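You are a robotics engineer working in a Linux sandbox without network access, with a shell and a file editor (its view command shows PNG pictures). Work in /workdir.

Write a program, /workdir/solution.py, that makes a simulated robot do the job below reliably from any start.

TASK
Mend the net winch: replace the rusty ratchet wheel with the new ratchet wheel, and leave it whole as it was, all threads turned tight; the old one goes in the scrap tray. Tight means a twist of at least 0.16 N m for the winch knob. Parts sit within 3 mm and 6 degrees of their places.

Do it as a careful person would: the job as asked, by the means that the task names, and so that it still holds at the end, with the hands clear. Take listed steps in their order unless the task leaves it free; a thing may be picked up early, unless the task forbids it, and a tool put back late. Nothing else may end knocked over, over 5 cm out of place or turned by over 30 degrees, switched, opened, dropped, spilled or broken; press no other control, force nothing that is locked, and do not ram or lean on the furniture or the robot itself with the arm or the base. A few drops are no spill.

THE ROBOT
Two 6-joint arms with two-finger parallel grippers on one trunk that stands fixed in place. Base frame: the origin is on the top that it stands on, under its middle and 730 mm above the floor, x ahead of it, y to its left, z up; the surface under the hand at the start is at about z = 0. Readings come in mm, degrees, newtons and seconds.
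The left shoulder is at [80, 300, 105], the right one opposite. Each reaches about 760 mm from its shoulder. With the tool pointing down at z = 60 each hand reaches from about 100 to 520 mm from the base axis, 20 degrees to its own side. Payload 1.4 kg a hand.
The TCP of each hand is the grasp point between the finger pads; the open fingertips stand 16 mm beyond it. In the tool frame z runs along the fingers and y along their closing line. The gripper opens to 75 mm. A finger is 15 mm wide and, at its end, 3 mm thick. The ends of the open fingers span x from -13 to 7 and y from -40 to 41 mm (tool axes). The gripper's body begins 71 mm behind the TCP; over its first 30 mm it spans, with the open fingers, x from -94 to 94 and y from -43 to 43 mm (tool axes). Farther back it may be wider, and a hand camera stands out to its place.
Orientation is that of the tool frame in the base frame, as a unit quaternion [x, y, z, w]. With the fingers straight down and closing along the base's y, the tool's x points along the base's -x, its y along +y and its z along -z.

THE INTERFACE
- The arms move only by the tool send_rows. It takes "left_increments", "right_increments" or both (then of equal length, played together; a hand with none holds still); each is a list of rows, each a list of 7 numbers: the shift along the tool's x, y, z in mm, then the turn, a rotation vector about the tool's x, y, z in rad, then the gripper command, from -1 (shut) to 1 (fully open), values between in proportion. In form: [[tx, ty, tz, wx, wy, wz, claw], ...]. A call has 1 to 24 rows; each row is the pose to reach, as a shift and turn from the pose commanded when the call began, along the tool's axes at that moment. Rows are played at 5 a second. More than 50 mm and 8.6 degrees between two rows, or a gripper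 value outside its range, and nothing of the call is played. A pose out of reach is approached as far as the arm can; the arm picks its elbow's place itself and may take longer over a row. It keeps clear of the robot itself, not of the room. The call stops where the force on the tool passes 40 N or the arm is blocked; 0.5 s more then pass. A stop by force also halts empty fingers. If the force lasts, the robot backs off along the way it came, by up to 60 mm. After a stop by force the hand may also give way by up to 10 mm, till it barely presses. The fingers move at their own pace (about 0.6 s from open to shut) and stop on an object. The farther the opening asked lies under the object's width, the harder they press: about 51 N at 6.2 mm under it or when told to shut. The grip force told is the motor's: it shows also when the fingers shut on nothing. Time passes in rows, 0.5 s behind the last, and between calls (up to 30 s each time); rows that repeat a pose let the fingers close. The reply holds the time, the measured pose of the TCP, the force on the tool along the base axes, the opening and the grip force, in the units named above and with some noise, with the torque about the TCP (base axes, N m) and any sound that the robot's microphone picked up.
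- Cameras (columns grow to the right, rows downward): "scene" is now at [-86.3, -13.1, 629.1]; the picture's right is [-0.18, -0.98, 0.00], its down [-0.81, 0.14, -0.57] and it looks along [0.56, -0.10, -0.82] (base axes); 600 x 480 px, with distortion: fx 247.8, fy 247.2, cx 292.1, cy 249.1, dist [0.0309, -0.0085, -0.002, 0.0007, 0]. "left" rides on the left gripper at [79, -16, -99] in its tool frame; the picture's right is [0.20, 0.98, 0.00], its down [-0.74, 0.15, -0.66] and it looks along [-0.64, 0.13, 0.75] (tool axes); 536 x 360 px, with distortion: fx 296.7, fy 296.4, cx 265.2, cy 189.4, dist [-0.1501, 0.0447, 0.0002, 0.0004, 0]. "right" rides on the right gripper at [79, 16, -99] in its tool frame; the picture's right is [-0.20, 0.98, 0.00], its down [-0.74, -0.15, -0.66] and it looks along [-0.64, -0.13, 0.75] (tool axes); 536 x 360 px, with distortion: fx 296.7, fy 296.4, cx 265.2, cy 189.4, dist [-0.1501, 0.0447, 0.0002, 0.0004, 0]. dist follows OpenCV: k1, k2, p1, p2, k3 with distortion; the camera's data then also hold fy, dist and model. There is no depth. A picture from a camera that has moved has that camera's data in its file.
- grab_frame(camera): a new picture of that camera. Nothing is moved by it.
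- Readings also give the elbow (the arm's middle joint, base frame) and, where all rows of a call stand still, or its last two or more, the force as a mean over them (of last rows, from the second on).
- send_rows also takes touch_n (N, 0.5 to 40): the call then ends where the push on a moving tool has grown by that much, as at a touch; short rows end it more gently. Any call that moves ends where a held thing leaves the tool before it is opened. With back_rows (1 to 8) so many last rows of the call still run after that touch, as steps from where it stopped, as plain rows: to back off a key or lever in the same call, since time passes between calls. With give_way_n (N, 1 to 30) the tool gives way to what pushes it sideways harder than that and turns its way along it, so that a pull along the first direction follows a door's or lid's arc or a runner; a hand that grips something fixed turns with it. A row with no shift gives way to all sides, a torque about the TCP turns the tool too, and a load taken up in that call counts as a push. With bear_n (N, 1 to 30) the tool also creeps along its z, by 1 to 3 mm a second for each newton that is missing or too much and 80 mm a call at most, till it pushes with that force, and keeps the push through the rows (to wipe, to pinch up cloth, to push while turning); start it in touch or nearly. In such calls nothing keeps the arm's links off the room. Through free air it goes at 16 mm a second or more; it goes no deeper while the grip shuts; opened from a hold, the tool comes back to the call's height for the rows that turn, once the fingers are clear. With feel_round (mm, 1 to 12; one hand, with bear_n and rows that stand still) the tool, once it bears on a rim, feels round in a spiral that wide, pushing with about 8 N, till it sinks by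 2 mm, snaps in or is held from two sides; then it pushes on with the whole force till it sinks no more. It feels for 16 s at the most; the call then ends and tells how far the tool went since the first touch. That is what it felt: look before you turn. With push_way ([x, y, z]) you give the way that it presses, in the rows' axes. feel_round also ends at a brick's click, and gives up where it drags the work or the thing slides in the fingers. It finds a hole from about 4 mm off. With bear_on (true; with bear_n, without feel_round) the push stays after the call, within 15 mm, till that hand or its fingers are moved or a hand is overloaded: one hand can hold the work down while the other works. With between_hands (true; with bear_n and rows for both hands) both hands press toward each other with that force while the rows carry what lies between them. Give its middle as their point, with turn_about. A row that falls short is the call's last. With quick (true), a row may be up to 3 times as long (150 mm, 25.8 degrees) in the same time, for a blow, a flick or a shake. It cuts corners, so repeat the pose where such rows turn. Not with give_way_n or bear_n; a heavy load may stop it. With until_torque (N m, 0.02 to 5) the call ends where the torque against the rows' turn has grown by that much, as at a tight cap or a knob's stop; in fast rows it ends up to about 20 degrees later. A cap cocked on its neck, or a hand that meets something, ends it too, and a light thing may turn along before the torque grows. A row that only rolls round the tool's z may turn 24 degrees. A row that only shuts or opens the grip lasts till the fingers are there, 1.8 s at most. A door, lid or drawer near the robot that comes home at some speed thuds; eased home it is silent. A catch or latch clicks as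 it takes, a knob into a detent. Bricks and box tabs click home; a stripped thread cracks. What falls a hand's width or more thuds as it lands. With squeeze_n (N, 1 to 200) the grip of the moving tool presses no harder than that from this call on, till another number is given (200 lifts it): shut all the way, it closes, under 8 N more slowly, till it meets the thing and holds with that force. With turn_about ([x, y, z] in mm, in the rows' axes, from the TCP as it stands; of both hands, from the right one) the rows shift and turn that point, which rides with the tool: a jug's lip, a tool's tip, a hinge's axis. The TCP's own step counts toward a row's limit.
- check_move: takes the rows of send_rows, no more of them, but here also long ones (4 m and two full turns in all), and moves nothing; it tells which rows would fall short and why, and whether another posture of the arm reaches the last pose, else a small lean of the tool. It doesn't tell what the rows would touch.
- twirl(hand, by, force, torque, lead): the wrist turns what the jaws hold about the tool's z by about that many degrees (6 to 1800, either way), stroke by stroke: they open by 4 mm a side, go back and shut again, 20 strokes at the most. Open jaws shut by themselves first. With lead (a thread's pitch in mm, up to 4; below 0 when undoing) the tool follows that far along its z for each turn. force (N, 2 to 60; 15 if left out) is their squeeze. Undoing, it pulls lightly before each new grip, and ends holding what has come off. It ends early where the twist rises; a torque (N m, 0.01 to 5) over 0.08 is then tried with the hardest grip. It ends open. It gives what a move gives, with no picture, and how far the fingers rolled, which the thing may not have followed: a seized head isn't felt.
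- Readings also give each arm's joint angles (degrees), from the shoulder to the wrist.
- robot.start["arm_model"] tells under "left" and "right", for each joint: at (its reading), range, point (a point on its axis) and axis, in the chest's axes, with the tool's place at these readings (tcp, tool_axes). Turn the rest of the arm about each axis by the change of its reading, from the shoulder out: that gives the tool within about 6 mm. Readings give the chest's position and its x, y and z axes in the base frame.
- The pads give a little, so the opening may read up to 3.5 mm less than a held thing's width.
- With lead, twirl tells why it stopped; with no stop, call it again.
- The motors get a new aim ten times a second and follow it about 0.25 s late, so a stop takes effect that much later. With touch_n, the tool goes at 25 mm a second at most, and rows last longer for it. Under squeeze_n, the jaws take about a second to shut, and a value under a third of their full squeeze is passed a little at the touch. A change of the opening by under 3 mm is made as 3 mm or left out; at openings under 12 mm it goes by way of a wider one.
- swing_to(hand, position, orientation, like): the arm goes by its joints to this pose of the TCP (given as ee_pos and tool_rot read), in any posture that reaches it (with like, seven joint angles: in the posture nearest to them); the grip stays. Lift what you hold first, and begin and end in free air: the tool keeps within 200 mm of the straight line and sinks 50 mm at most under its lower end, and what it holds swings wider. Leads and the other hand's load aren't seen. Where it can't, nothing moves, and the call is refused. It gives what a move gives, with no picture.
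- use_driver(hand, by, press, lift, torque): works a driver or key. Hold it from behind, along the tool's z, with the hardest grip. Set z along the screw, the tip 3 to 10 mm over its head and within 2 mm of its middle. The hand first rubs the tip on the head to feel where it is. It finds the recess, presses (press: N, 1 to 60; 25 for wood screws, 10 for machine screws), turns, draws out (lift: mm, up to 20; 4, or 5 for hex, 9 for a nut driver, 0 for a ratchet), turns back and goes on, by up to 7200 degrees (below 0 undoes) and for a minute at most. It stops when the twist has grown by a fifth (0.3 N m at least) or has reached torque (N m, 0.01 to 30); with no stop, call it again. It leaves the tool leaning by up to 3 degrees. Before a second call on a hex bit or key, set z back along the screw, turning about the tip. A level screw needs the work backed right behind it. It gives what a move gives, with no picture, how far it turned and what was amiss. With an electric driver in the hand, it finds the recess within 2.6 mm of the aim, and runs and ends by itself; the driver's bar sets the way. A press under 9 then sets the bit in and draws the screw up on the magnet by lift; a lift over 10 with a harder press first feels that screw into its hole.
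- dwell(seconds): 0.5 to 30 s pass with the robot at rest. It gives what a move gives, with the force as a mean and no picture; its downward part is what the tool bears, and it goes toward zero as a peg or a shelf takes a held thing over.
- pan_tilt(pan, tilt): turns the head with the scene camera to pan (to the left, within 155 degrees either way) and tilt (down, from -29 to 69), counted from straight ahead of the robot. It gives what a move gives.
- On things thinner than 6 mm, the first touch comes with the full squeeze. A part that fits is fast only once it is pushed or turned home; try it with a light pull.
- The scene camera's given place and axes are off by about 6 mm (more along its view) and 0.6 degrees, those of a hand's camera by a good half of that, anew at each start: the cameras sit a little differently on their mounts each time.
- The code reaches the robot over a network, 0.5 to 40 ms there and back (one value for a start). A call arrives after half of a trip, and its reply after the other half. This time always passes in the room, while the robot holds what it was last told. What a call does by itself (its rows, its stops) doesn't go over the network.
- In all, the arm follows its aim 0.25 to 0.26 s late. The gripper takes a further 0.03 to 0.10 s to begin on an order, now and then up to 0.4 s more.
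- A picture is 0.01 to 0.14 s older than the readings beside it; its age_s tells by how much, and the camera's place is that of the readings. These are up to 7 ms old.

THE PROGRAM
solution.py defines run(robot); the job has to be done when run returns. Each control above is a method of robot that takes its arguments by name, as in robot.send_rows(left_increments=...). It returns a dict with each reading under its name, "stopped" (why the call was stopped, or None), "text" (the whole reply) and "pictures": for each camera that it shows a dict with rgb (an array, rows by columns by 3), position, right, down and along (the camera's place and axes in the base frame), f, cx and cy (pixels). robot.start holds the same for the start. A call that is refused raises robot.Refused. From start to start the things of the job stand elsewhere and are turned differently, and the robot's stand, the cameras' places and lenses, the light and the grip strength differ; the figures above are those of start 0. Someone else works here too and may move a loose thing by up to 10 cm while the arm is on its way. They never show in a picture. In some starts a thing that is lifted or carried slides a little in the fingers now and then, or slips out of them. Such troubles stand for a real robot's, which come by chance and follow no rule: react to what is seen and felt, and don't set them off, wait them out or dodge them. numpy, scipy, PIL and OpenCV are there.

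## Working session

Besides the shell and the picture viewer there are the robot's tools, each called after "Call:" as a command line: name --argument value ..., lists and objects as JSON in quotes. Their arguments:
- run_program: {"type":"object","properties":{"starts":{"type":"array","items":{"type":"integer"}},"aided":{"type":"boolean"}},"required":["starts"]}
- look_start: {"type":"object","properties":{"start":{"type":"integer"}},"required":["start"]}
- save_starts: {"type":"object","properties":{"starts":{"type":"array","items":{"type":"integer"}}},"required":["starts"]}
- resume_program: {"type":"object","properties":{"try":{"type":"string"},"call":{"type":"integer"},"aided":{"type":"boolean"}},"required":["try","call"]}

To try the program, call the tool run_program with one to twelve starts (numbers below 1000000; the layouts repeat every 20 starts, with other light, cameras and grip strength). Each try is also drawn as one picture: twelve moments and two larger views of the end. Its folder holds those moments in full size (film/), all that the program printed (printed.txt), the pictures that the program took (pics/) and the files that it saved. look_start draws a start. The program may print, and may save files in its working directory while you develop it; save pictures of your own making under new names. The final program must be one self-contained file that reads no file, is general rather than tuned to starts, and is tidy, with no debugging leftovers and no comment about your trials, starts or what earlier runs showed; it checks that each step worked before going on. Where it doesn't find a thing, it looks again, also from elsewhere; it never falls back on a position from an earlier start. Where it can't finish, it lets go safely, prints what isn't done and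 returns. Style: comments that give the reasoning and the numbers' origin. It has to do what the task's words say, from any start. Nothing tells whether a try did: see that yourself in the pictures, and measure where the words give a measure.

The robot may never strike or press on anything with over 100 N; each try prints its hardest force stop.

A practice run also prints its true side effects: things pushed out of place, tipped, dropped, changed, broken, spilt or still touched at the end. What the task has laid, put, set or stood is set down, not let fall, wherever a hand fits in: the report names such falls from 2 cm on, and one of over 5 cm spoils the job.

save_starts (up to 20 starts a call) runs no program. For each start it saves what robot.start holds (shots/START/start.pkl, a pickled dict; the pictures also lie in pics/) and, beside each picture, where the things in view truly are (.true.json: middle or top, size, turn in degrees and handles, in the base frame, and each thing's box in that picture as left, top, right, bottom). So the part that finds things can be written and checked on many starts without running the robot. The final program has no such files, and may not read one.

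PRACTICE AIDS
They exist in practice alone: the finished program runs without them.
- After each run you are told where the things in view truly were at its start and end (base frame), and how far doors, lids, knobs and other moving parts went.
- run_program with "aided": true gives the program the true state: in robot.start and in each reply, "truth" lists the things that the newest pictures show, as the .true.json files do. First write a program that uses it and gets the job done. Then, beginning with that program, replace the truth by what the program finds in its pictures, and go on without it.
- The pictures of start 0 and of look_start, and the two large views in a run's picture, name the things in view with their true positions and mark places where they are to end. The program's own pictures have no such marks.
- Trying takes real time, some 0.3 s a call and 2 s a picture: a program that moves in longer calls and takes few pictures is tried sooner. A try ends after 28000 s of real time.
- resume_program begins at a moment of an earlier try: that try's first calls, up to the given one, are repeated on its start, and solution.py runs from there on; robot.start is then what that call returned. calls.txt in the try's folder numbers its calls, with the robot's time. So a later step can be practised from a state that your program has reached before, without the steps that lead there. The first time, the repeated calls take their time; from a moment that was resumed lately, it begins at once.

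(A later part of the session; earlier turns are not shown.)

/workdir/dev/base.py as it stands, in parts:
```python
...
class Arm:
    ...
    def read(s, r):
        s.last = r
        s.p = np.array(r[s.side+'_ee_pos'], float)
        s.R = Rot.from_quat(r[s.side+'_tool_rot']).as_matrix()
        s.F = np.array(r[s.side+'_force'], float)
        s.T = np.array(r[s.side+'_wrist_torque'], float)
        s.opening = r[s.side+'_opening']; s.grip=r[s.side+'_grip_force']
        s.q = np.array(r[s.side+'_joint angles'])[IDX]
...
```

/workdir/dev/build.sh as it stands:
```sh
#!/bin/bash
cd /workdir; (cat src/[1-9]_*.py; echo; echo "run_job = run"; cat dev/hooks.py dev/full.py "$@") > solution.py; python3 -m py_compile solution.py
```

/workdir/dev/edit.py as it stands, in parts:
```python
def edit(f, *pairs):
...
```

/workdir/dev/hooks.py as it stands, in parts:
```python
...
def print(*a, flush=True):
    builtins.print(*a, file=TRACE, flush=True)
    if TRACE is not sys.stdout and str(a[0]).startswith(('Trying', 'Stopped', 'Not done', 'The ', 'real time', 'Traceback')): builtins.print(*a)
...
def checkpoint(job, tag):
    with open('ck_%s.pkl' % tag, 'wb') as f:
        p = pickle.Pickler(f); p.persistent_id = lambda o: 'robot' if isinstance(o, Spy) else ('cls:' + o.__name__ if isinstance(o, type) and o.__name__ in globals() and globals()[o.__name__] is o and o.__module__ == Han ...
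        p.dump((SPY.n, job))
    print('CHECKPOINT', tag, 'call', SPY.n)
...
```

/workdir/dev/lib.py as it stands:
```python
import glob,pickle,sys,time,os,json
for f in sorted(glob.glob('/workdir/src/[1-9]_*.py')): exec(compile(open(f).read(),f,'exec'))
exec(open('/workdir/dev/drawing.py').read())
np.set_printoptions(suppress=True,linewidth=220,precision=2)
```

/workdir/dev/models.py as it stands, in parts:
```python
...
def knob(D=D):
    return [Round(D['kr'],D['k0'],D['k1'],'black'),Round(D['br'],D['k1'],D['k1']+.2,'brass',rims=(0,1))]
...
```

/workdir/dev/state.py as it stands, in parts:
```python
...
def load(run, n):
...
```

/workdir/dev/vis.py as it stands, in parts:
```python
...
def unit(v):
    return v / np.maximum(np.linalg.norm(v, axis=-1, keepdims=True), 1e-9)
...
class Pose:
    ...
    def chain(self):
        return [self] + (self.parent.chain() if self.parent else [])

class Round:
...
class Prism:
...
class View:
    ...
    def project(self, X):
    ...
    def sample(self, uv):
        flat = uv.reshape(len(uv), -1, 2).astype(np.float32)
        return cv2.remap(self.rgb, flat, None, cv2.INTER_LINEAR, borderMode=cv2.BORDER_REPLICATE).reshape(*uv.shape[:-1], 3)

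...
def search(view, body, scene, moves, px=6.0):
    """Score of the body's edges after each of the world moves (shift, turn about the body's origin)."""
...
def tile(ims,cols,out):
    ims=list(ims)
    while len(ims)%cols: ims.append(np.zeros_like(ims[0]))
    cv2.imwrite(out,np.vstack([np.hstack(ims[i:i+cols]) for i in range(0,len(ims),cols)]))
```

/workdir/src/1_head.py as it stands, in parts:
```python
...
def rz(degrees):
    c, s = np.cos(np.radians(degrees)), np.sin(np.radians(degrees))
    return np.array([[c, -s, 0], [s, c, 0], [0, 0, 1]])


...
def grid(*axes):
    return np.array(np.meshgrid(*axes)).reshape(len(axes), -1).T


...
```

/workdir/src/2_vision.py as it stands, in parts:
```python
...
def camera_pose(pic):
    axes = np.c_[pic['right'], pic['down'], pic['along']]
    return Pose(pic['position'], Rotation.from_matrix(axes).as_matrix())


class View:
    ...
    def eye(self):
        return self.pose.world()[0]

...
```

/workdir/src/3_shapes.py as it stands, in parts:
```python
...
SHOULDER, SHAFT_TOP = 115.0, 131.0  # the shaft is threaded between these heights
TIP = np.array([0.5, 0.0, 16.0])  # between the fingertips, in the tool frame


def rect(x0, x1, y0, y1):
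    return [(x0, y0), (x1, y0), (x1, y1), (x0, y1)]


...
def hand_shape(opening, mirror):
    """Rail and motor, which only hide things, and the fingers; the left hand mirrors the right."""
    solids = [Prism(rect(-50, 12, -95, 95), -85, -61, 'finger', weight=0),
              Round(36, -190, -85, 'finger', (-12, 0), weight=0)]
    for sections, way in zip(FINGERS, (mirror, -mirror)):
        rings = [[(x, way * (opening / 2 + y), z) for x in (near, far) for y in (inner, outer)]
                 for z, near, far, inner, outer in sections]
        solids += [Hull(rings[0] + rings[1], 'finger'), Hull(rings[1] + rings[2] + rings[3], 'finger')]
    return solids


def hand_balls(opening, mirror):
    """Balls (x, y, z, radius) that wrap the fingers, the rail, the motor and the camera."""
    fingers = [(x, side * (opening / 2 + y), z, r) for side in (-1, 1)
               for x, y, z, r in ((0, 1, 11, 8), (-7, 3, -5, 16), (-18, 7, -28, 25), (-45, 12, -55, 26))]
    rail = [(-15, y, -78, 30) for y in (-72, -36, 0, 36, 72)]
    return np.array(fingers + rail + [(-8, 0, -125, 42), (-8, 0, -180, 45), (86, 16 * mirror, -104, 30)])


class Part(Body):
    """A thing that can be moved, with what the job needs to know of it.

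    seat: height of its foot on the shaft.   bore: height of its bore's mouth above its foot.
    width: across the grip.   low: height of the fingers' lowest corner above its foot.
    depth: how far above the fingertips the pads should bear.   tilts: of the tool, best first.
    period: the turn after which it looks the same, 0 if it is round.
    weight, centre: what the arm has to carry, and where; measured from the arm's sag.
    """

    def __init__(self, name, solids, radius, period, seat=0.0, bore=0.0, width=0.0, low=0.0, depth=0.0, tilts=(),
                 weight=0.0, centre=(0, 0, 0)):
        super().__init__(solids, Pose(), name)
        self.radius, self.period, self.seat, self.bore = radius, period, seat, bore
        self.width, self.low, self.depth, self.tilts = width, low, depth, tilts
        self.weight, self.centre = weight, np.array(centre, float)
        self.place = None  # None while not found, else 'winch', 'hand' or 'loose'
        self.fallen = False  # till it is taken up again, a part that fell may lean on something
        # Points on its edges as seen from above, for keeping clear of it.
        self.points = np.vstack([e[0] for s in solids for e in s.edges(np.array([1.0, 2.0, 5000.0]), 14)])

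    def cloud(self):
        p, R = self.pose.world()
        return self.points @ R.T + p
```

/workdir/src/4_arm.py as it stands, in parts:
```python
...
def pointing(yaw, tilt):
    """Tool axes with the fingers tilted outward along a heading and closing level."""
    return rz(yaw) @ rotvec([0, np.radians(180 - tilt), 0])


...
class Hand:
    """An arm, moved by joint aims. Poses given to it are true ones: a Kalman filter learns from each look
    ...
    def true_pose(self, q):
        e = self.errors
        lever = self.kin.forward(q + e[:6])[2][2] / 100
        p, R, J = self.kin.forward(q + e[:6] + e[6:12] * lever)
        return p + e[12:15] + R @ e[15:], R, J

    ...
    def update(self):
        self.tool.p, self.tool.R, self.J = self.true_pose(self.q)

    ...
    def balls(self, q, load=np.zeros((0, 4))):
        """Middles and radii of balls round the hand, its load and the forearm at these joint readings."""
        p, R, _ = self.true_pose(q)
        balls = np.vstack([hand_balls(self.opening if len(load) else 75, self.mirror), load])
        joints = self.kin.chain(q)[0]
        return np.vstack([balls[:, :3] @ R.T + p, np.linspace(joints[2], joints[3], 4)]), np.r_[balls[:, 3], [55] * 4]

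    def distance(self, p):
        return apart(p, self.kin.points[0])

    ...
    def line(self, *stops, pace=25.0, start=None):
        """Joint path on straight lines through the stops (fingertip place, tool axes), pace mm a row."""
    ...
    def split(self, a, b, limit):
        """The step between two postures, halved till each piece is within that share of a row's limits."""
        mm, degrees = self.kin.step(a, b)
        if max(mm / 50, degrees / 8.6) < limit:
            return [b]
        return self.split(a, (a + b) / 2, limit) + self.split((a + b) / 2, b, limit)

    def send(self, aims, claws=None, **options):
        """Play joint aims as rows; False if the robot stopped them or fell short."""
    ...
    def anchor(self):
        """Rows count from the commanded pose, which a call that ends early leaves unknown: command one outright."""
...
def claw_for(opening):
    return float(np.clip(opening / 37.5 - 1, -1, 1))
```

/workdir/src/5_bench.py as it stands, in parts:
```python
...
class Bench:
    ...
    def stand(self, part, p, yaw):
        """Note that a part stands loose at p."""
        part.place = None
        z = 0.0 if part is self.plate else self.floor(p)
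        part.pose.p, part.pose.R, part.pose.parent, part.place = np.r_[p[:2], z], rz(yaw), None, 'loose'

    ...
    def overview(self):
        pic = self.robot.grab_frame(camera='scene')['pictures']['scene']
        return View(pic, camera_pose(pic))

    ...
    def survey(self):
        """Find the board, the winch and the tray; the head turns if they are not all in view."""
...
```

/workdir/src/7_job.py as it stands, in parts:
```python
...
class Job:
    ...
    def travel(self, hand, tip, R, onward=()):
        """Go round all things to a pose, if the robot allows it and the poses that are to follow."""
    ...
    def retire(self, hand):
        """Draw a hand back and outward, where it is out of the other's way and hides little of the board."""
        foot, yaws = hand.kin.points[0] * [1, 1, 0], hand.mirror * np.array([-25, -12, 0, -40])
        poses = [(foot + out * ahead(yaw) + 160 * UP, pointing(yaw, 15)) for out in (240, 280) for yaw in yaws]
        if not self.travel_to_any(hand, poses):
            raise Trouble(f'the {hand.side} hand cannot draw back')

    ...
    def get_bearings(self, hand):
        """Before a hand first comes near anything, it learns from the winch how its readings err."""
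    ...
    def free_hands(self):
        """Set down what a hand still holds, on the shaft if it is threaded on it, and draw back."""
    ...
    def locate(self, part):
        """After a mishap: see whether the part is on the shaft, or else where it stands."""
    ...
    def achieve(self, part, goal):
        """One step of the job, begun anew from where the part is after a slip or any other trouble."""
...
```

View /tmp/m1.png

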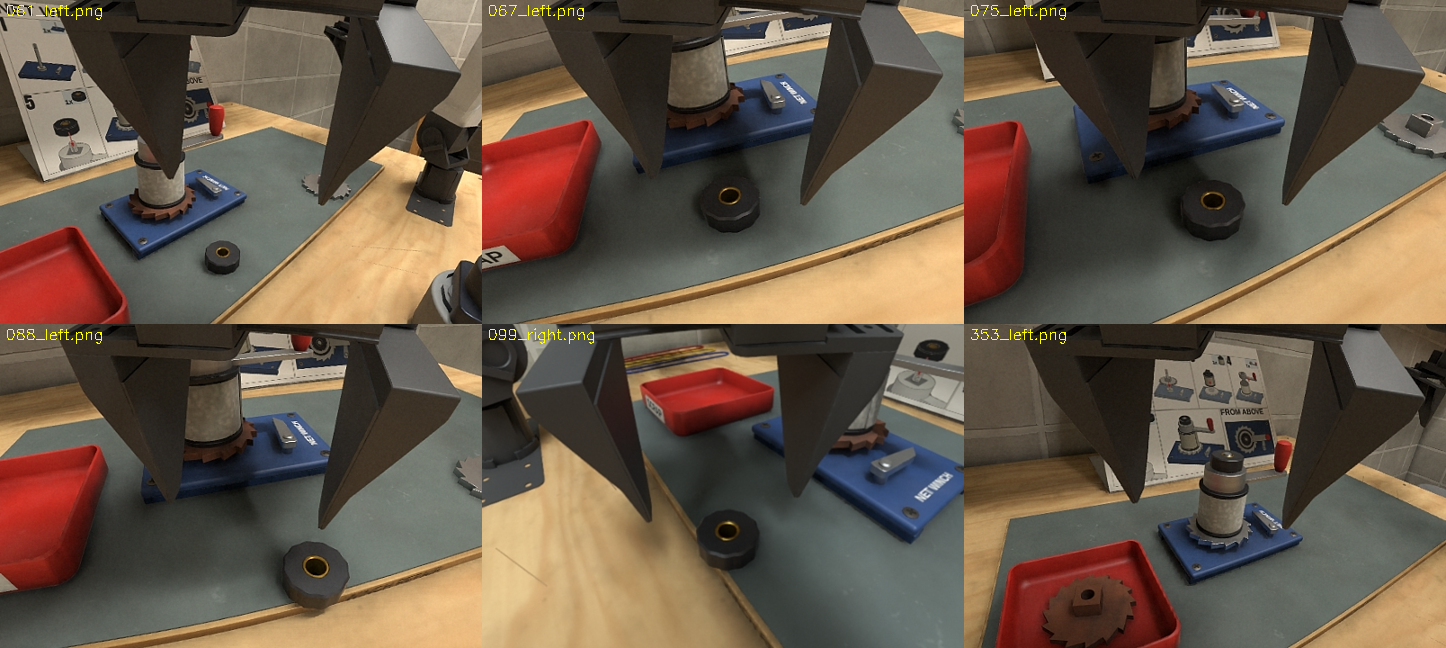

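```bash
cd /workdir && cat > dev/r_fresh.py <<'E'
def fresh(robot, start, loose):
    """A Job for a resumed moment of a try that left no checkpoint."""
    now, robot.start = robot.start, pickle.load(open('/workdir/shots/%d/start.pkl' % start, 'rb'))
    job = Job(robot); b = job.bench; pic = robot.start['pictures']['scene']
    b.overview = lambda: View(pic, camera_pose(pic)); b.survey(); del b.overview
    for h in b.hands: h.read(now); h.claw = claw_for(h.opening); h.anchor()
    for name, (x, y, yaw) in loose.items(): b.stand(getattr(b, name), np.array([x, y, 0.]), yaw)
    return job
E
cat > /tmp/ck.py <<'E'
def main(robot):
    job = fresh(robot, 317, dict(knob=(230, 60, 0))); b = job.bench; b.knob.fallen = True
    job.free_hands(); job.get_bearings(b.hands[0]); job.locate(b.knob); job.achieve(b.knob, 'aside')
E
dev/build.sh dev/r_fresh.py /tmp/ck.py; python3 -c "
import pickle;s=pickle.load(open('/workdir/shots/316/start.pkl','rb'));print(s['arm_model']['right']['range'])"
```

```text
[[-148.0, 173.0], [-88.0, 118.0], [0.0, 0.0], [2.0, 175.0], [-88.0, 88.0], [2.0, 178.0], [-118.0, 118.0]]
```

Call:
resume_program --try "030_start317" --call 38 --aided true

```text
start 317: the program ran to its end; ended at 206 s after 79 calls; force stops 0; side effects: none; picture: runs/033_start317/film.png
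truly, at the start (base frame, mm): winch plate middle [326.0, 55.0, 71.0], turned -92.0 degrees; new ratchet wheel middle [214.0, -151.0, 21.0], turned 86.0 degrees; strap drum middle [327.0, 75.0, 77.0], turned -92.0 degrees; winch crank middle [325.0, 40.0, 117.0], turned -92.0 degrees; winch knob middle [327.0, 75.0, 122.0], turned -92.0 degrees; rusty ratchet wheel middle [327.0, 75.0, 45.0], turned -92.0 degrees; winch scrap top [286.0, 235.0, 15.0], turned -93.0 degrees; scrap tray middle [286.0, 235.0, 25.0], turned -93.0 degrees; blue lead middle [383.0, 520.0, 3.0]; blue plug middle [213.0, 504.0, 7.0], turned 90.0 degrees; yellow lead middle [383.0, 580.0, 3.0]; winch repair board middle [325.0, -12.0, 5.0], turned -93.0 degrees; blue plug middle [213.0, 536.0, 7.0], turned 90.0 degrees; winch leaflet middle [629.0, -46.0, 133.0], turned -88.0 degrees; yellow plug middle [213.0, 564.0, 7.0], turned 90.0 degrees; red lead middle [383.0, 640.0, 3.0]
truly, at the end (base frame, mm): winch plate middle [327.0, 55.0, 71.0], turned -92.0 degrees; new ratchet wheel middle [215.0, -151.0, 21.0], turned 86.0 degrees; strap drum middle [328.0, 76.0, 77.0], turned -87.0 degrees; winch crank middle [330.0, 41.0, 117.0], turned -87.0 degrees; winch knob middle [362.0, -136.0, 18.0], turned 58.0 degrees; rusty ratchet wheel middle [327.0, 76.0, 45.0], turned -88.0 degrees; winch scrap top [286.0, 235.0, 15.0], turned -93.0 degrees; winch repair board middle [325.0, -12.0, 5.0], turned -93.0 degrees; blue plug middle [213.0, 504.0, 7.0], turned 90.0 degrees; scrap tray middle [286.0, 235.0, 25.0], turned -93.0 degrees; blue lead middle [383.0, 520.0, 3.0]; yellow lead middle [383.0, 580.0, 3.0]; winch leaflet middle [629.0, -46.0, 133.0], turned -88.0 degrees; red lead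 middle [383.0, 640.0, 3.0]
real time 130 s, cpu 24 s, calls 79
```

```bash
cd /workdir && grep -E 'LOOK|  knob \(|!!|shut' runs/033_start317/trace.txt | cut -c1-170 | head -40
```

```text
[  9 116s]   LOOK l d(-7.3 -6.1 6.0) r(-1.4 -1.9 2.3) winch:0.55 rusty:0.46 drum:0.73 crank:0.48 cpu 0.5
[ 14 120s]   LOOK l d(1.9 1.7 -0.6) r(0.3 -0.1 0.5) winch:0.56 rusty:0.48 drum:0.77 crank:0.46 knob:0.89 cpu 1.1
[ 14 120s]           knob (218.4 75.5 11.9)/0.1/1.1 T-est (5.5 1.5 -0.9)/55/0
[ 17 123s]      LOOK l d(-2.2 0.5 -1.4) r(0.1 0.1 0.0) winch:0.70 rusty:0.45 drum:0.68 knob:0.58 cpu 1.8
[ 17 123s]              knob (217.5 75.9 13.0)/1.8/4.7 T-est (6.6 1.7 -2.0)/53/0
[ 19 126s]     LOOK l d(-0.1 -0.7 -0.5) r(-0.1 -0.1 -0.0) winch:0.74 rusty:0.40 drum:0.71 knob:0.55 cpu 2.0
[ 19 126s]             knob (220.0 74.0 9.8)/2.6/2.4 T-est (4.1 2.7 1.2)/52/0
[ 24 133s]     . shut l tip (231.0 97.9 25.6) aim-q (0.0 5.8 2.9 -4.2 -6.9 -2.1) F (-10 9 24) T (-1.05 -2.53 0.42) o 0.0 
[ 29 138s]      LOOK l d(0.2 0.6 -0.0) r(0.1 -0.2 0.2) winch:0.73 rusty:0.44 drum:0.64 knob:0.68 cpu 1.8
[ 29 138s]              knob (218.1 74.9 11.1)/3.1/1.5 T-est (5.8 2.1 -0.1)/52/0
[ 31 140s]     LOOK l d(-0.5 -1.9 -0.6) r(-0.4 -0.0 -0.3) winch:0.73 rusty:0.43 drum:0.69 knob:0.52 cpu 2.0
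[ 31 140s]             knob (218.8 75.0 11.3)/4.5/0.7 T-est (5.2 2.1 -0.3)/50/0
[ 36 148s]     . shut l tip (232.9 104.2 30.0) aim-q (0.7 6.3 3.6 -4.4 -9.4 -2.6) F (-8 10 26) T (-1.27 -2.46 0.55) o 0.0 
[ 43 156s]        LOOK r d(-4.6 -3.0 1.5) r(-0.4 -1.3 1.2) winch:0.63 rusty:0.59 drum:0.73 crank:0.49 cpu 0.5
[ 46 159s]      LOOK r d(1.9 0.3 0.2) r(-0.3 0.3 -0.1) winch:0.58 rusty:0.48 drum:0.62 crank:0.31 knob:0.78 cpu 1.8
[ 46 159s]              knob (219.0 74.9 10.6)/3.2/1.4 T-est (4.9 2.0 0.4)/52/0
[ 48 162s]     LOOK r d(-1.4 1.1 0.8) r(-0.1 -0.0 -0.0) winch:0.55 rusty:0.42 drum:0.63 knob:0.73 cpu 1.9
[ 48 162s]             knob (219.5 74.7 10.7)/3.2/1.7 T-est (4.3 2.3 0.3)/52/0
[ 53 169s]     . shut r tip (229.7 49.0 29.4) aim-q (-0.1 6.2 1.9 -8.8 -6.2 -3.0) F (-7 -9 19) T (0.98 -1.95 -0.59) o 0.0 
[ 60 179s]      LOOK l d(0.6 -0.7 -0.7) r(-0.1 -0.1 0.2) winch:0.69 rusty:0.39 drum:0.68 ~crank:0.05 knob:0.81 cpu 1.8
[ 60 179s]              knob (229.8 33.0 10.3)/3.4/1.5 T-est (4.1 2.9 0.7)/58/0
[ 65 187s]      LOOK r d(0.1 -0.1 0.1) r(0.0 -0.2 -0.2) winch:0.71 rusty:0.48 drum:0.56 knob:0.78 cpu 1.7
[ 65 187s]              knob (230.1 33.9 10.4)/3.8/1.3 T-est (3.8 2.0 0.6)/57/0
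[ 67 190s]     LOOK r d(-0.6 -0.1 -0.1) r(-0.1 -0.0 0.0) winch:0.66 rusty:0.44 drum:0.61 knob:0.73 cpu 2.1
[ 67 190s]             knob (230.3 34.0 10.4)/3.1/0.9 T-est (3.5 2.0 0.6)/58/0
[ 72 197s]     . shut r tip (230.6 30.8 16.8) aim-q (-0.4 2.2 1.2 -2.3 -1.9 -0.7) F (-4 -2 6) T (0.27 -0.72 -0.17) o 34.8 
[ 79 206s]     LOOK r d(-0.2 0.2 0.2) r(-0.1 -0.0 -0.0) knob:0.69 cpu 0.1
[ 79 206s]             knob (355.7 -138.3 11.0)/-0.8/0.0 T-est (6.3 2.3 0.0)/59/0
```

```bash
cd /workdir && grep -n "travel left\|\. move l\|nudge l" runs/033_start317/trace.txt | cut -c1-200 | head -12; cat dev/drawing.py | head -30; cat > /tmp/hv.py <<'E'
exec(open('/workdir/dev/lib.py').read())
log=pickle.load(open('/workdir/runs/028_start101/log.pkl','rb'))
st=log[0][3]
for c,p in st['pictures'].items(): p['rgb']=cv2.imdecode(p['rgb'],1)
class RB: start=st
H={s:Hand(RB,s) for s in ('left','right')}
ims=[]
for n,name,kw,r in log[1:]:
    if 'left_ee_pos' in r:
        for h in H.values(): h.read(r)
    if n in (112,147,183,186) and name=='grab_frame':
        c=kw['camera']; p=r['pictures'][c]; p['rgb']=cv2.imdecode(p['rgb'],1); ims.append(p['rgb'][::-1,::-1,::-1])
cv2.imwrite('/tmp/m1.png',np.vstack([np.hstack(ims[:2]),np.hstack(ims[2:])]))
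E
python3 /tmp/hv.py
```

```text
7:[  4 112s]    . move l tip (206.8 72.1 92.8) aim-q (-0.2 -0.7 -0.9 0.6 0.1 -0.6) F (-1 -0 -2) T (-0.04 -0.02 0.05) o 74.9 
13:[  6 115s]    travel left (209.3 171.7 150.0) .
23:[ 11 118s]     travel left (178.0 133.4 150.0) .
36:[ 14 120s]       travel left (212.6 78.3 57.0) . [[(214.3 77.5 47.2),.],[(216.0 76.7 37.4),.],[(217.7 75.9 27.6),.]]
41:[ 18 126s]     . move l tip (213.8 75.1 38.6) aim-q (0.5 0.8 -1.3 -0.3 1.1 0.8) F (-2 5 -1) T (0.01 0.09 -0.03) o 74.9 
45:[ 20 129s]     . move l tip (221.8 70.4 29.3) aim-q (-1.4 1.7 1.8 -1.8 -1.7 -0.2) F (-7 -3 10) T (0.17 -1.49 0.08) o 74.6 
46:[ 21 130s]     . nudge l tip (222.4 68.0 28.8) aim-q (-1.7 3.8 1.9 -1.4 -1.6 1.0) F (-10 1 15) T (0.34 -2.02 0.00) o 74.4 
47:[ 22 131s]     . nudge l tip (221.3 70.6 26.0) aim-q (-2.5 4.7 2.4 -0.2 -2.6 -0.8) F (-15 1 19) T (0.17 -2.78 0.19) o 74.4 
48:[ 23 132s]     . nudge l tip (221.0 70.8 26.2) aim-q (-2.7 5.8 2.9 -0.9 -2.6 0.8) F (-17 2 23) T (0.18 -3.44 0.06) o 74.4 
52:[ 26 136s]      . move l tip (222.7 116.6 85.6) aim-q (0.2 -0.8 -1.1 1.0 0.7 0.5) F (0 0 -2) T (-0.07 0.00 -0.04) o 74.9 
57:[ 26 136s]       travel left (213.0 78.9 54.6) . [[(214.9 77.6 44.8),.],[(216.9 76.3 35.1),.],[(218.9 75.1 25.4),.]]
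62:[ 30 140s]     . move l tip (218.1 74.3 37.1) aim-q (-0.7 0.4 -0.6 -1.0 -1.1 -0.9) F (-3 3 -1) T (0.04 -0.02 0.04) o 74.9 
def draw(view, sets, scale=3, crop=True, flip=True):
    im = cv2.resize((255*(view.pic['rgb'][..., ::-1]/255.)**0.75).astype(np.uint8), None, fx=scale, fy=scale, interpolation=cv2.INTER_CUBIC)
    allp=[]
    for e in sets:
        if e.view is not view: continue
        uv = view.project(e.placed()[0]); sup = e.support() if hasattr(e,'score') else np.ones(len(uv)); allp.append(uv)
        for (u, v), s in zip(uv, sup):
            cv2.circle(im, (int(((u + .5) * scale - .5)*16), int(((v + .5) * scale - .5)*16)), 18, (0, 255, 0) if s > 0.25 else (255, 0, 255), -1, cv2.LINE_AA, 4)
    if crop and allp:
        uv=np.vstack(allp); c=(uv.min(0)+uv.max(0))/2; n=crop if crop>1 else 260
        x0=int(np.clip(c[0]-n/2,0,view.w-n)); y0=int(np.clip(c[1]-n/2,0,view.h-n))
        im=im[y0*scale:(y0+n)*scale,x0*scale:(x0+n)*scale]
    return np.ascontiguousarray(im[::-1, ::-1]) if flip else im
def tile(ims,cols,out):
    ims=list(ims)
    while len(ims)%cols: ims.append(np.zeros_like(ims[0]))
    cv2.imwrite(out,np.vstack([np.hstack(ims[i:i+cols]) for i in range(0,len(ims),cols)]))
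```

View /workdir/runs/033_start317/film.png

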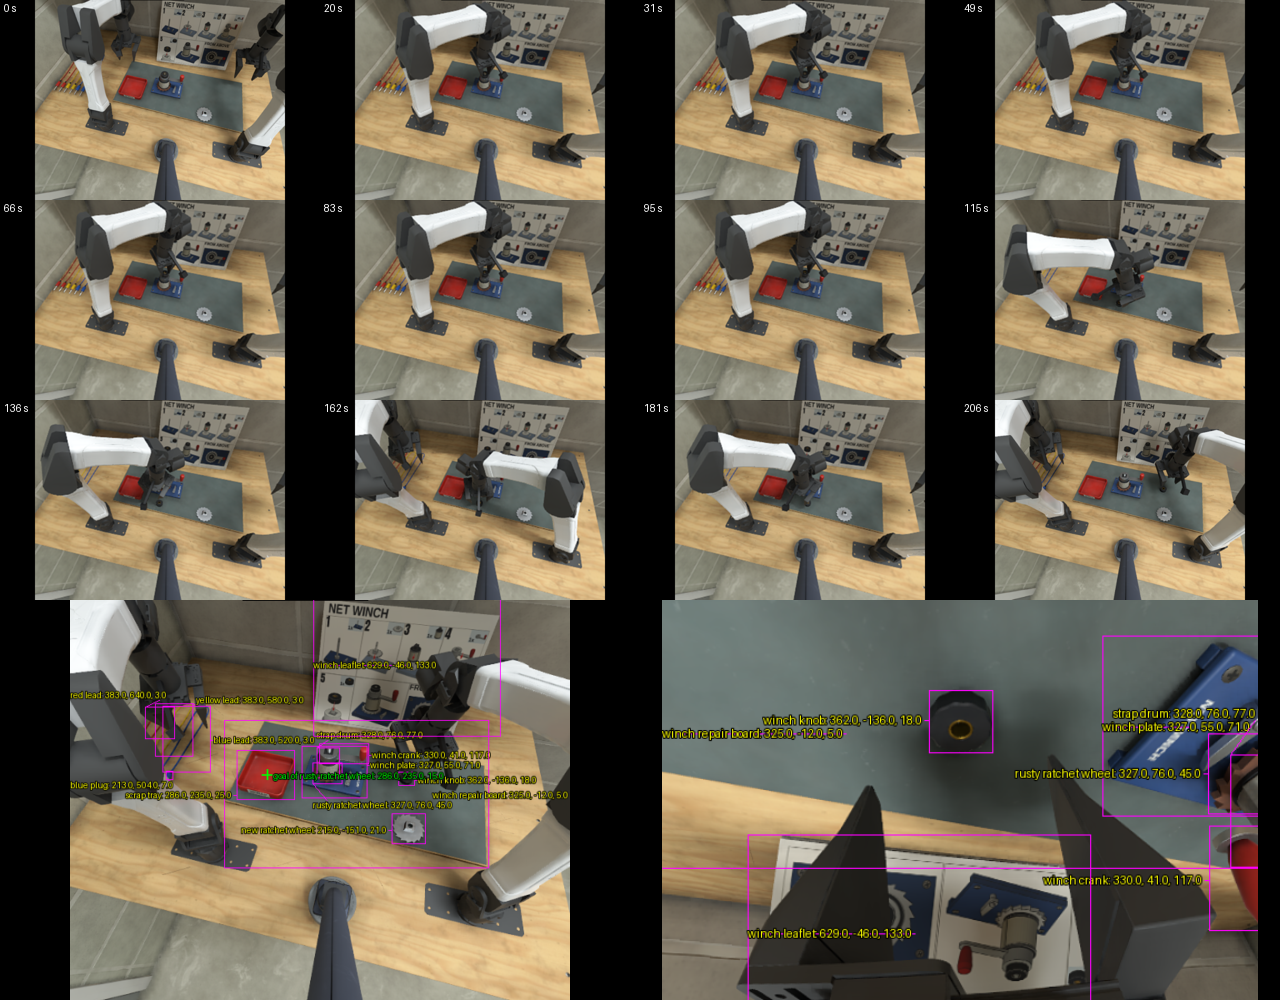

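```bash
cd /workdir && cat > /tmp/hv.py <<'E'
exec(open('/workdir/dev/lib.py').read())
log=pickle.load(open('/workdir/runs/028_start101/log.pkl','rb'))
import glob
fs=sorted(glob.glob('/workdir/runs/033_start317/film/*'))
ims=[cv2.resize(cv2.imread(fs[i])[y:y+180,x:x+200],None,fx=2.68,fy=2.68,interpolation=cv2.INTER_CUBIC) for i,x,y in ((7,170,60),(9,180,80))]
pics=[cv2.imdecode(r['pictures'][kw['camera']]['rgb'],1)[::-1,::-1,::-1] for n,name,kw,r in log if n in (116,186) and name=='grab_frame']
out=np.vstack([np.hstack(ims),np.hstack(pics)])
cv2.imwrite('/tmp/m1.png',(255*(out/255.)**0.6).astype(np.uint8))
E
python3 /tmp/hv.py
```

```text
(no output)
```

View /tmp/m1.png

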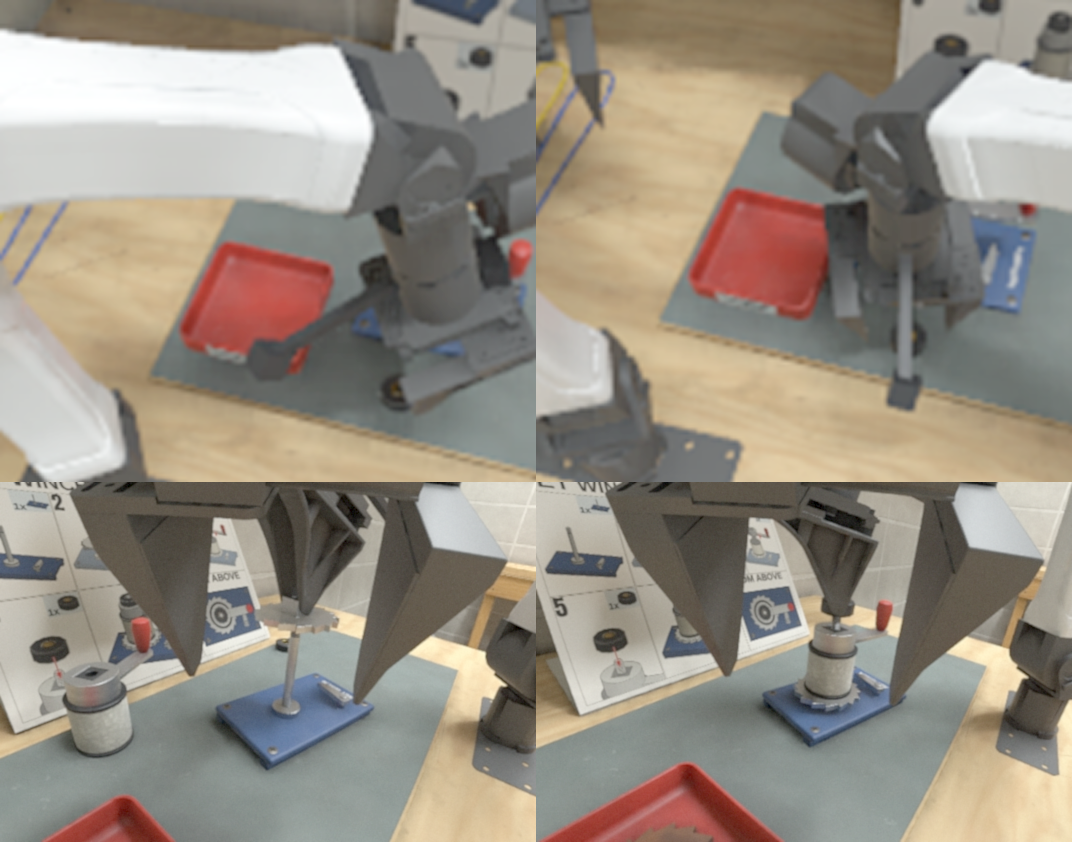

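```bash
cd /workdir && cat > dev/hv.py <<'E'
exec(open('/workdir/dev/lib.py').read())
log=pickle.load(open('/workdir/runs/033_start317/log.pkl','rb'))
st=pickle.load(open('/workdir/shots/317/start.pkl','rb'))
class RB: start=st
H={s:Hand(RB,s) for s in ('left','right')}
for s,h in H.items():
    pts,ax,p,R=h.kin.chain(h.q); print(s,((pts-p)@R)[3:].round(1).tolist(),(ax@R)[3:].round(2).tolist())
pic=st['pictures']['scene']; view=View(pic,camera_pose(pic))
fs=sorted(glob.glob('/workdir/runs/033_start317/film/*')); print([os.path.basename(f) for f in fs[6:]])
ims=[]; K=2.6
for i,t,s,x,y in ((7,115.9,'left',200,60),(8,136,'left',200,60),(9,162,'right',180,60),(11,207,'right',290,20)):
    r=[r for n,name,kw,r in log if 'left_ee_pos' in r and r['clock']<=t+0.3][-1]; h=H[s]; h.read(r)
    im=cv2.resize(cv2.imread(fs[i])[y:y+200,x:x+200],None,fx=K,fy=K,interpolation=cv2.INTER_CUBIC); im=(255*(im/255.)**0.6).astype(np.uint8)
    C,rad=h.balls(h.q); mask=np.zeros(im.shape[:2],np.uint8)
    for c,rr in zip(C,rad):
        uv=(view.project(c)-[x,y])*K; cv2.circle(mask,tuple(int(a) for a in uv),int(K*rr*view.f/np.linalg.norm(c-view.eye())),255,-1)
    cv2.drawContours(im,cv2.findContours(mask,cv2.RETR_LIST,cv2.CHAIN_APPROX_NONE)[0],-1,(0,255,0),1)
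    ims.append(im)
tile(ims,2,'/tmp/m1.png')
E
python3 dev/hv.py
```

```text
left [[-44.0, -1.0, -240.3], [-83.5, -0.5, -166.4], [-44.0, 0.1, -131.0]] [[-0.01, 1.0, -0.01], [-1.0, -0.01, 0.0], [-0.0, -0.0, -1.0]]
right [[-44.1, 0.6, -240.3], [-83.5, 0.7, -166.3], [-44.0, -0.0, -131.0]] [[0.02, 1.0, 0.01], [1.0, -0.02, 0.0], [-0.0, 0.0, 1.0]]
['06_95s.png', '07_115s.png', '08_136s.png', '09_162s.png', '10_181s.png', '11_206s.png']
```

View /tmp/m1.png

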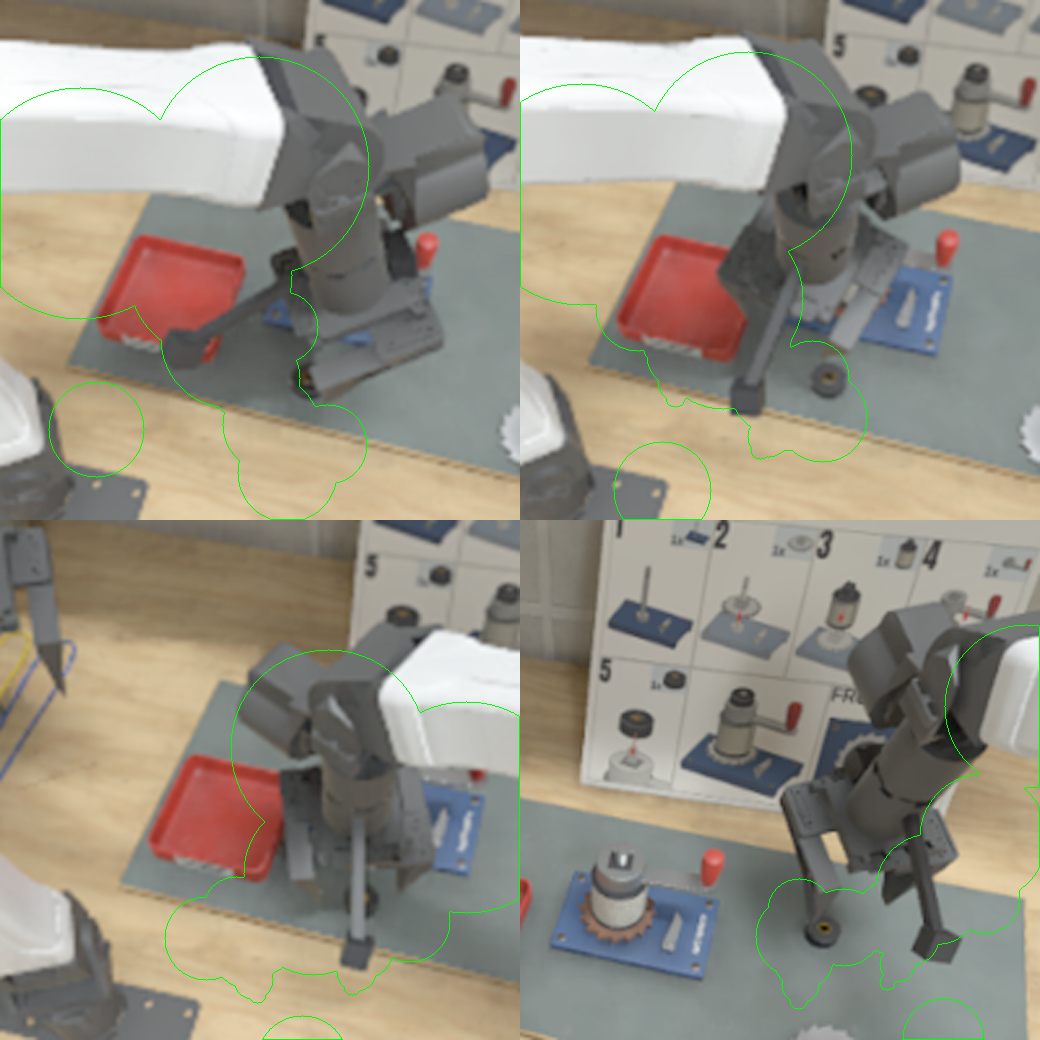

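```bash
cd /workdir && cat > /tmp/ck.py <<'E'
def main(robot):
    job = Job(robot); b = job.bench; b.survey(); h = b.hands[1]; job.retire(b.hands[0]); job.get_bearings(h)
    out = []
    for tip, R, claw in (((200, 110, 270), pointing(80, 88), 1), ((200, 110, 270), pointing(80, 88) @ rz(40), 1), ((200, 110, 270), pointing(80, 88) @ rz(-50), 1), ((200, 110, 270), pointing(80, 88) @ rz(-50), -1), ((200, 110, 270), pointing(80, 88) @ rz(40), -1)):
        h.claw = claw; job.travel(h, np.array(tip, float), R); h.send([h.aim] * 3)
        out.append((b.overview().pic, h.q, h.errors, h.opening))
    pickle.dump(out, open('hand.pkl', 'wb'))
E
dev/build.sh /tmp/ck.py
```

```text
(no output)
```

Call:
run_program --starts '[317]' --aided true

```text
start 317: the program ran to its end; ended at 27 s after 26 calls; force stops 0; side effects: none; picture: runs/034_start317/film.png
truly, at the start (base frame, mm): winch plate middle [326.0, 55.0, 71.0], turned -92.0 degrees; new ratchet wheel middle [214.0, -151.0, 21.0], turned 86.0 degrees; strap drum middle [327.0, 75.0, 77.0], turned -92.0 degrees; winch crank middle [325.0, 40.0, 117.0], turned -92.0 degrees; winch knob middle [327.0, 75.0, 122.0], turned -92.0 degrees; rusty ratchet wheel middle [327.0, 75.0, 45.0], turned -92.0 degrees; winch scrap top [286.0, 235.0, 15.0], turned -93.0 degrees; scrap tray middle [286.0, 235.0, 25.0], turned -93.0 degrees; blue lead middle [383.0, 520.0, 3.0]; blue plug middle [213.0, 504.0, 7.0], turned 90.0 degrees; yellow lead middle [383.0, 580.0, 3.0]; winch repair board middle [325.0, -12.0, 5.0], turned -93.0 degrees; blue plug middle [213.0, 536.0, 7.0], turned 90.0 degrees; winch leaflet middle [629.0, -46.0, 133.0], turned -88.0 degrees; yellow plug middle [213.0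, 564.0, 7.0], turned 90.0 degrees; red lead middle [383.0, 640.0, 3.0]
truly, at the end (base frame, mm): winch plate middle [326.0, 55.0, 71.0], turned -92.0 degrees; new ratchet wheel middle [214.0, -151.0, 21.0], turned 86.0 degrees; strap drum middle [327.0, 75.0, 77.0], turned -92.0 degrees; winch crank middle [325.0, 40.0, 117.0], turned -92.0 degrees; rusty ratchet wheel middle [327.0, 75.0, 45.0], turned -92.0 degrees; winch scrap top [286.0, 235.0, 15.0], turned -93.0 degrees; blue plug middle [213.0, 504.0, 7.0], turned 90.0 degrees; scrap tray middle [286.0, 235.0, 25.0], turned -93.0 degrees; blue lead middle [383.0, 520.0, 3.0]; yellow lead middle [383.0, 580.0, 3.0]; winch repair board middle [325.0, -12.0, 5.0], turned -93.0 degrees; red lead middle [383.0, 640.0, 3.0]
real time 21 s, cpu 4 s, calls 26
```

```bash
cd /workdir && cat > dev/hv.py <<'E'
exec(open('/workdir/dev/lib.py').read())
class RB: start=pickle.load(open('/workdir/shots/317/start.pkl','rb'))
h=Hand(RB,'right'); ims=[]; K=1.5
for pic,q,e,o in pickle.load(open('/workdir/runs/034_start317/hand.pkl','rb'))[1:]:
    h.q,h.errors,h.opening=q,e,o; h.update(); view=View(pic,camera_pose(pic)); eye=(view.eye()-h.tool.p)@h.tool.R; print(eye.round())
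    ax=0 if abs(eye[1])>abs(eye[0]+44) else 1
    a=np.arange(-170,130,1/K); z=np.arange(-290,50,1/K); A,Z=np.meshgrid(a,z,indexing='ij')
    P=np.stack([A,0*A,Z] if ax==0 else [0*A-44,A,Z],-1)
    im=view.sample(view.project(P@h.tool.R.T+h.tool.p))[...,::-1]; im=np.ascontiguousarray((255*(im/255.)**0.6).astype(np.uint8))
    d=unit(P-eye); mask=np.zeros(im.shape[:2],np.uint8)
    for *c,r in hand_balls(o,1):
        c=np.array(c)-eye; mask[(c@c-(d@c)**2)<r*r]=255
    cv2.drawContours(im,cv2.findContours(mask,cv2.RETR_LIST,cv2.CHAIN_APPROX_NONE)[0],-1,(0,255,0),1)
    for v in range(-150,130,50): cv2.line(im,(0,int((v+170)*K)),(12,int((v+170)*K)),(255,0,0)); cv2.putText(im,'xy'[ax]+str(v),(12,int((v+170)*K)+4),0,0.4,(255,0,0))
    for v in range(-250,50,50):
        cv2.putText(im,str(v),(int((v+290)*K)-12,12),0,0.4,(255,0,0))
        for w in range(-150,130,50): cv2.circle(im,(int((v+290)*K),int((w+170)*K)),2,(255,0,0),-1)
    ims.append(im)
tile(ims,2,'/tmp/m1.png')
E
python3 dev/hv.py
```

```text
[ -89.  432. -138.]
[-432.  -86. -139.]
[-433.  -89. -143.]
[ -90.  433. -142.]
```

View /tmp/m1.png

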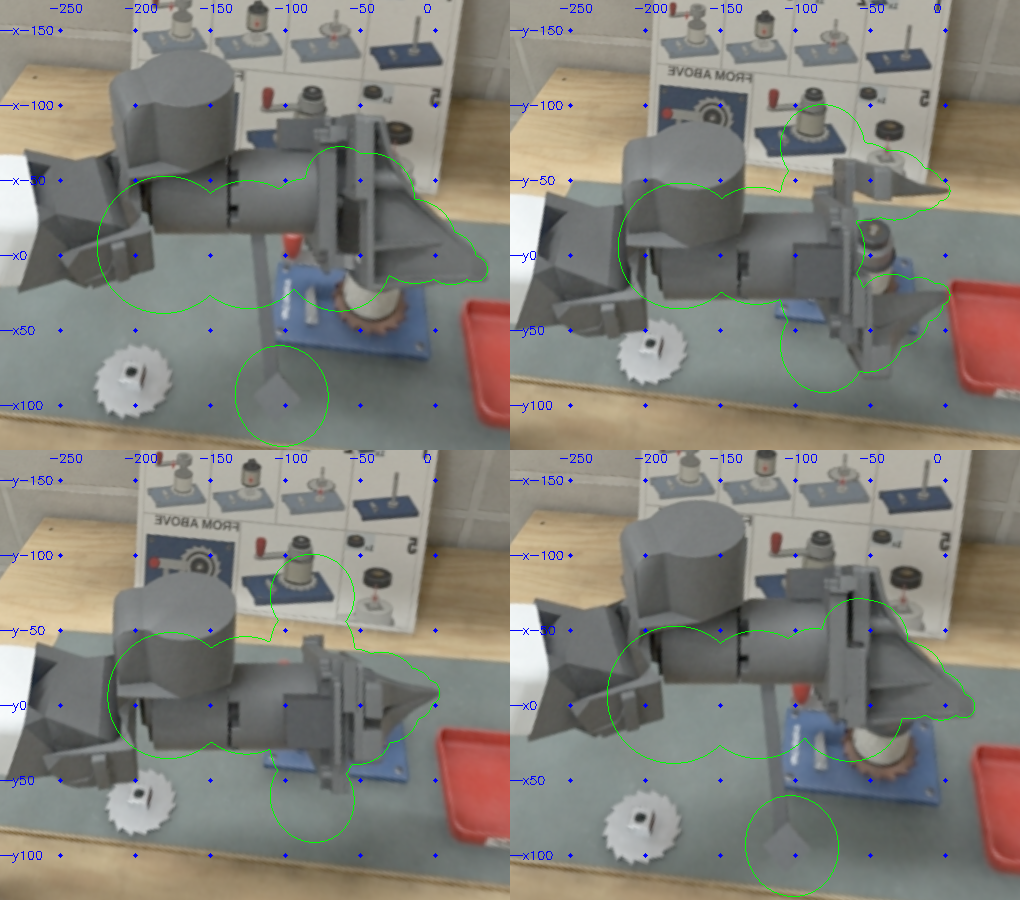

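```bash
cd /workdir && python3 - <<'E'
import re,glob,numpy as np
D=[]
for f in glob.glob('runs/02[48]_*/trace.txt')+glob.glob('runs/031_*/trace.txt'):
    L=[(m[1],np.array(m[2].split(),float)) for m in (re.search(r'\. (\w+) [lr] tip \(([^)]*)\)',l) for l in open(f)) if m]
    for i,(w,p) in enumerate(L):
        if w=='shut':
            j=i-1
            while L[j][0]=='nudge': j-=1
            D.append((round(float(np.linalg.norm(L[j][1]-L[i-1][1])),1),i-1-j))
print(len(D),sorted(D)[-12:],np.bincount([d[1] for d in D]))
exec(open('dev/edit.py').read())
edit('src/3_shapes.py',
 ('''    """Rail and motor, which only hide things, and the fingers; the left hand mirrors the right."""
    solids = [Prism(rect(-50, 12, -95, 95), -85, -61, 'finger', weight=0),
              Round(36, -190, -85, 'finger', (-12, 0), weight=0)]
''','''    """Body and motor, which only hide things, and the fingers; the left hand mirrors the right."""
    solids = [Prism(rect(-94, 12, -50, 50), -85, -61, 'finger', weight=0),
              Round(36, -190, -85, 'finger', WRIST[:2], weight=0)]
'''),
 (('''    """Balls (x, y, z, radius) that wrap the fingers''','''class Part(Body)'''),
'''    """Balls (x, y, z, radius) that wrap the fingers, the body, the motor and the camera."""
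    finger = (0, 1, 11, 8), (-7, 3, -5, 16), (-18, 7, -28, 25), (-10, 12, -58, 24), (-42, 12, -52, 26), (-72, 12, -60, 28)
    return np.array([*[(x, side * (opening / 2 + y), z, r) for side in (-1, 1) for x, y, z, r in finger],
                     *grid((-72, -15), (-22, 22), [-80], [32]),
                     (-44, 0, -125, 38), (-44, 0, -175, 40), (86, 16 * mirror, -104, 30)])


'''),
 ("TIP = np.array([0.5, 0.0, 16.0])  # between the fingertips, in the tool frame\n",
  "TIP = np.array([0.5, 0.0, 16.0])  # between the fingertips, in the tool frame\nWRIST = np.array([-44.0, 0.0, -166.0])  # where the axes of the last two joints meet\n"))
edit('src/4_arm.py',
 (('''        """Middles and radii of balls round the hand''','''    def distance(self'''),
'''        """Middles and radii of balls round the hand, its load, the wrist's motor and the forearm."""
        p, R, _ = self.true_pose(q)
        balls = np.vstack([hand_balls(self.opening if len(load) else 75, self.mirror), load])
        joints, _, told, axes = self.kin.chain(q)
        motor = joints[4] + 0.55 * (joints[4] - told - axes @ WRIST)  # it stands out along the fifth axis
        return (np.vstack([balls[:, :3] @ R.T + p, motor, np.linspace(joints[2], joints[3], 4)]),
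                np.r_[balls[:, 3], 48, [55] * 4])

'''))
E
cat dev/edit.py; sed -n '/^def hand_balls/,/^class Part/p' src/3_shapes.py; awk 'length>120{print FILENAME": "FNR}' src/*.py
```

```text
177 [(3.8, 3), (3.9, 1), (3.9, 3), (4.1, 2), (4.1, 2), (4.1, 3), (4.1, 3), (4.5, 1), (4.9, 1), (5.0, 1), (5.2, 3), (8.4, 3)] [79 56 23 19]
def edit(f, *pairs):
    s = open(f).read()
    for old, new in pairs:
        if isinstance(old, tuple):
            assert s.count(old[0]) == 1, (f, old, s.count(old[0]))
            a = s.index(old[0]); b = s.index(old[1], a + 1); s = s[:a] + new + s[b:]
        else:
            assert s.count(old) == 1, (f, old, s.count(old)); s = s.replace(old, new)
    open(f, 'w').write(s)
def hand_balls(opening, mirror):
    """Balls (x, y, z, radius) that wrap the fingers, the body, the motor and the camera."""
    finger = (0, 1, 11, 8), (-7, 3, -5, 16), (-18, 7, -28, 25), (-10, 12, -58, 24), (-42, 12, -52, 26), (-72, 12, -60, 28)
    return np.array([*[(x, side * (opening / 2 + y), z, r) for side in (-1, 1) for x, y, z, r in finger],
                     *grid((-72, -15), (-22, 22), [-80], [32]),
                     (-44, 0, -125, 38), (-44, 0, -175, 40), (86, 16 * mirror, -104, 30)])


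class Part(Body):
src/3_shapes.py: 72
```

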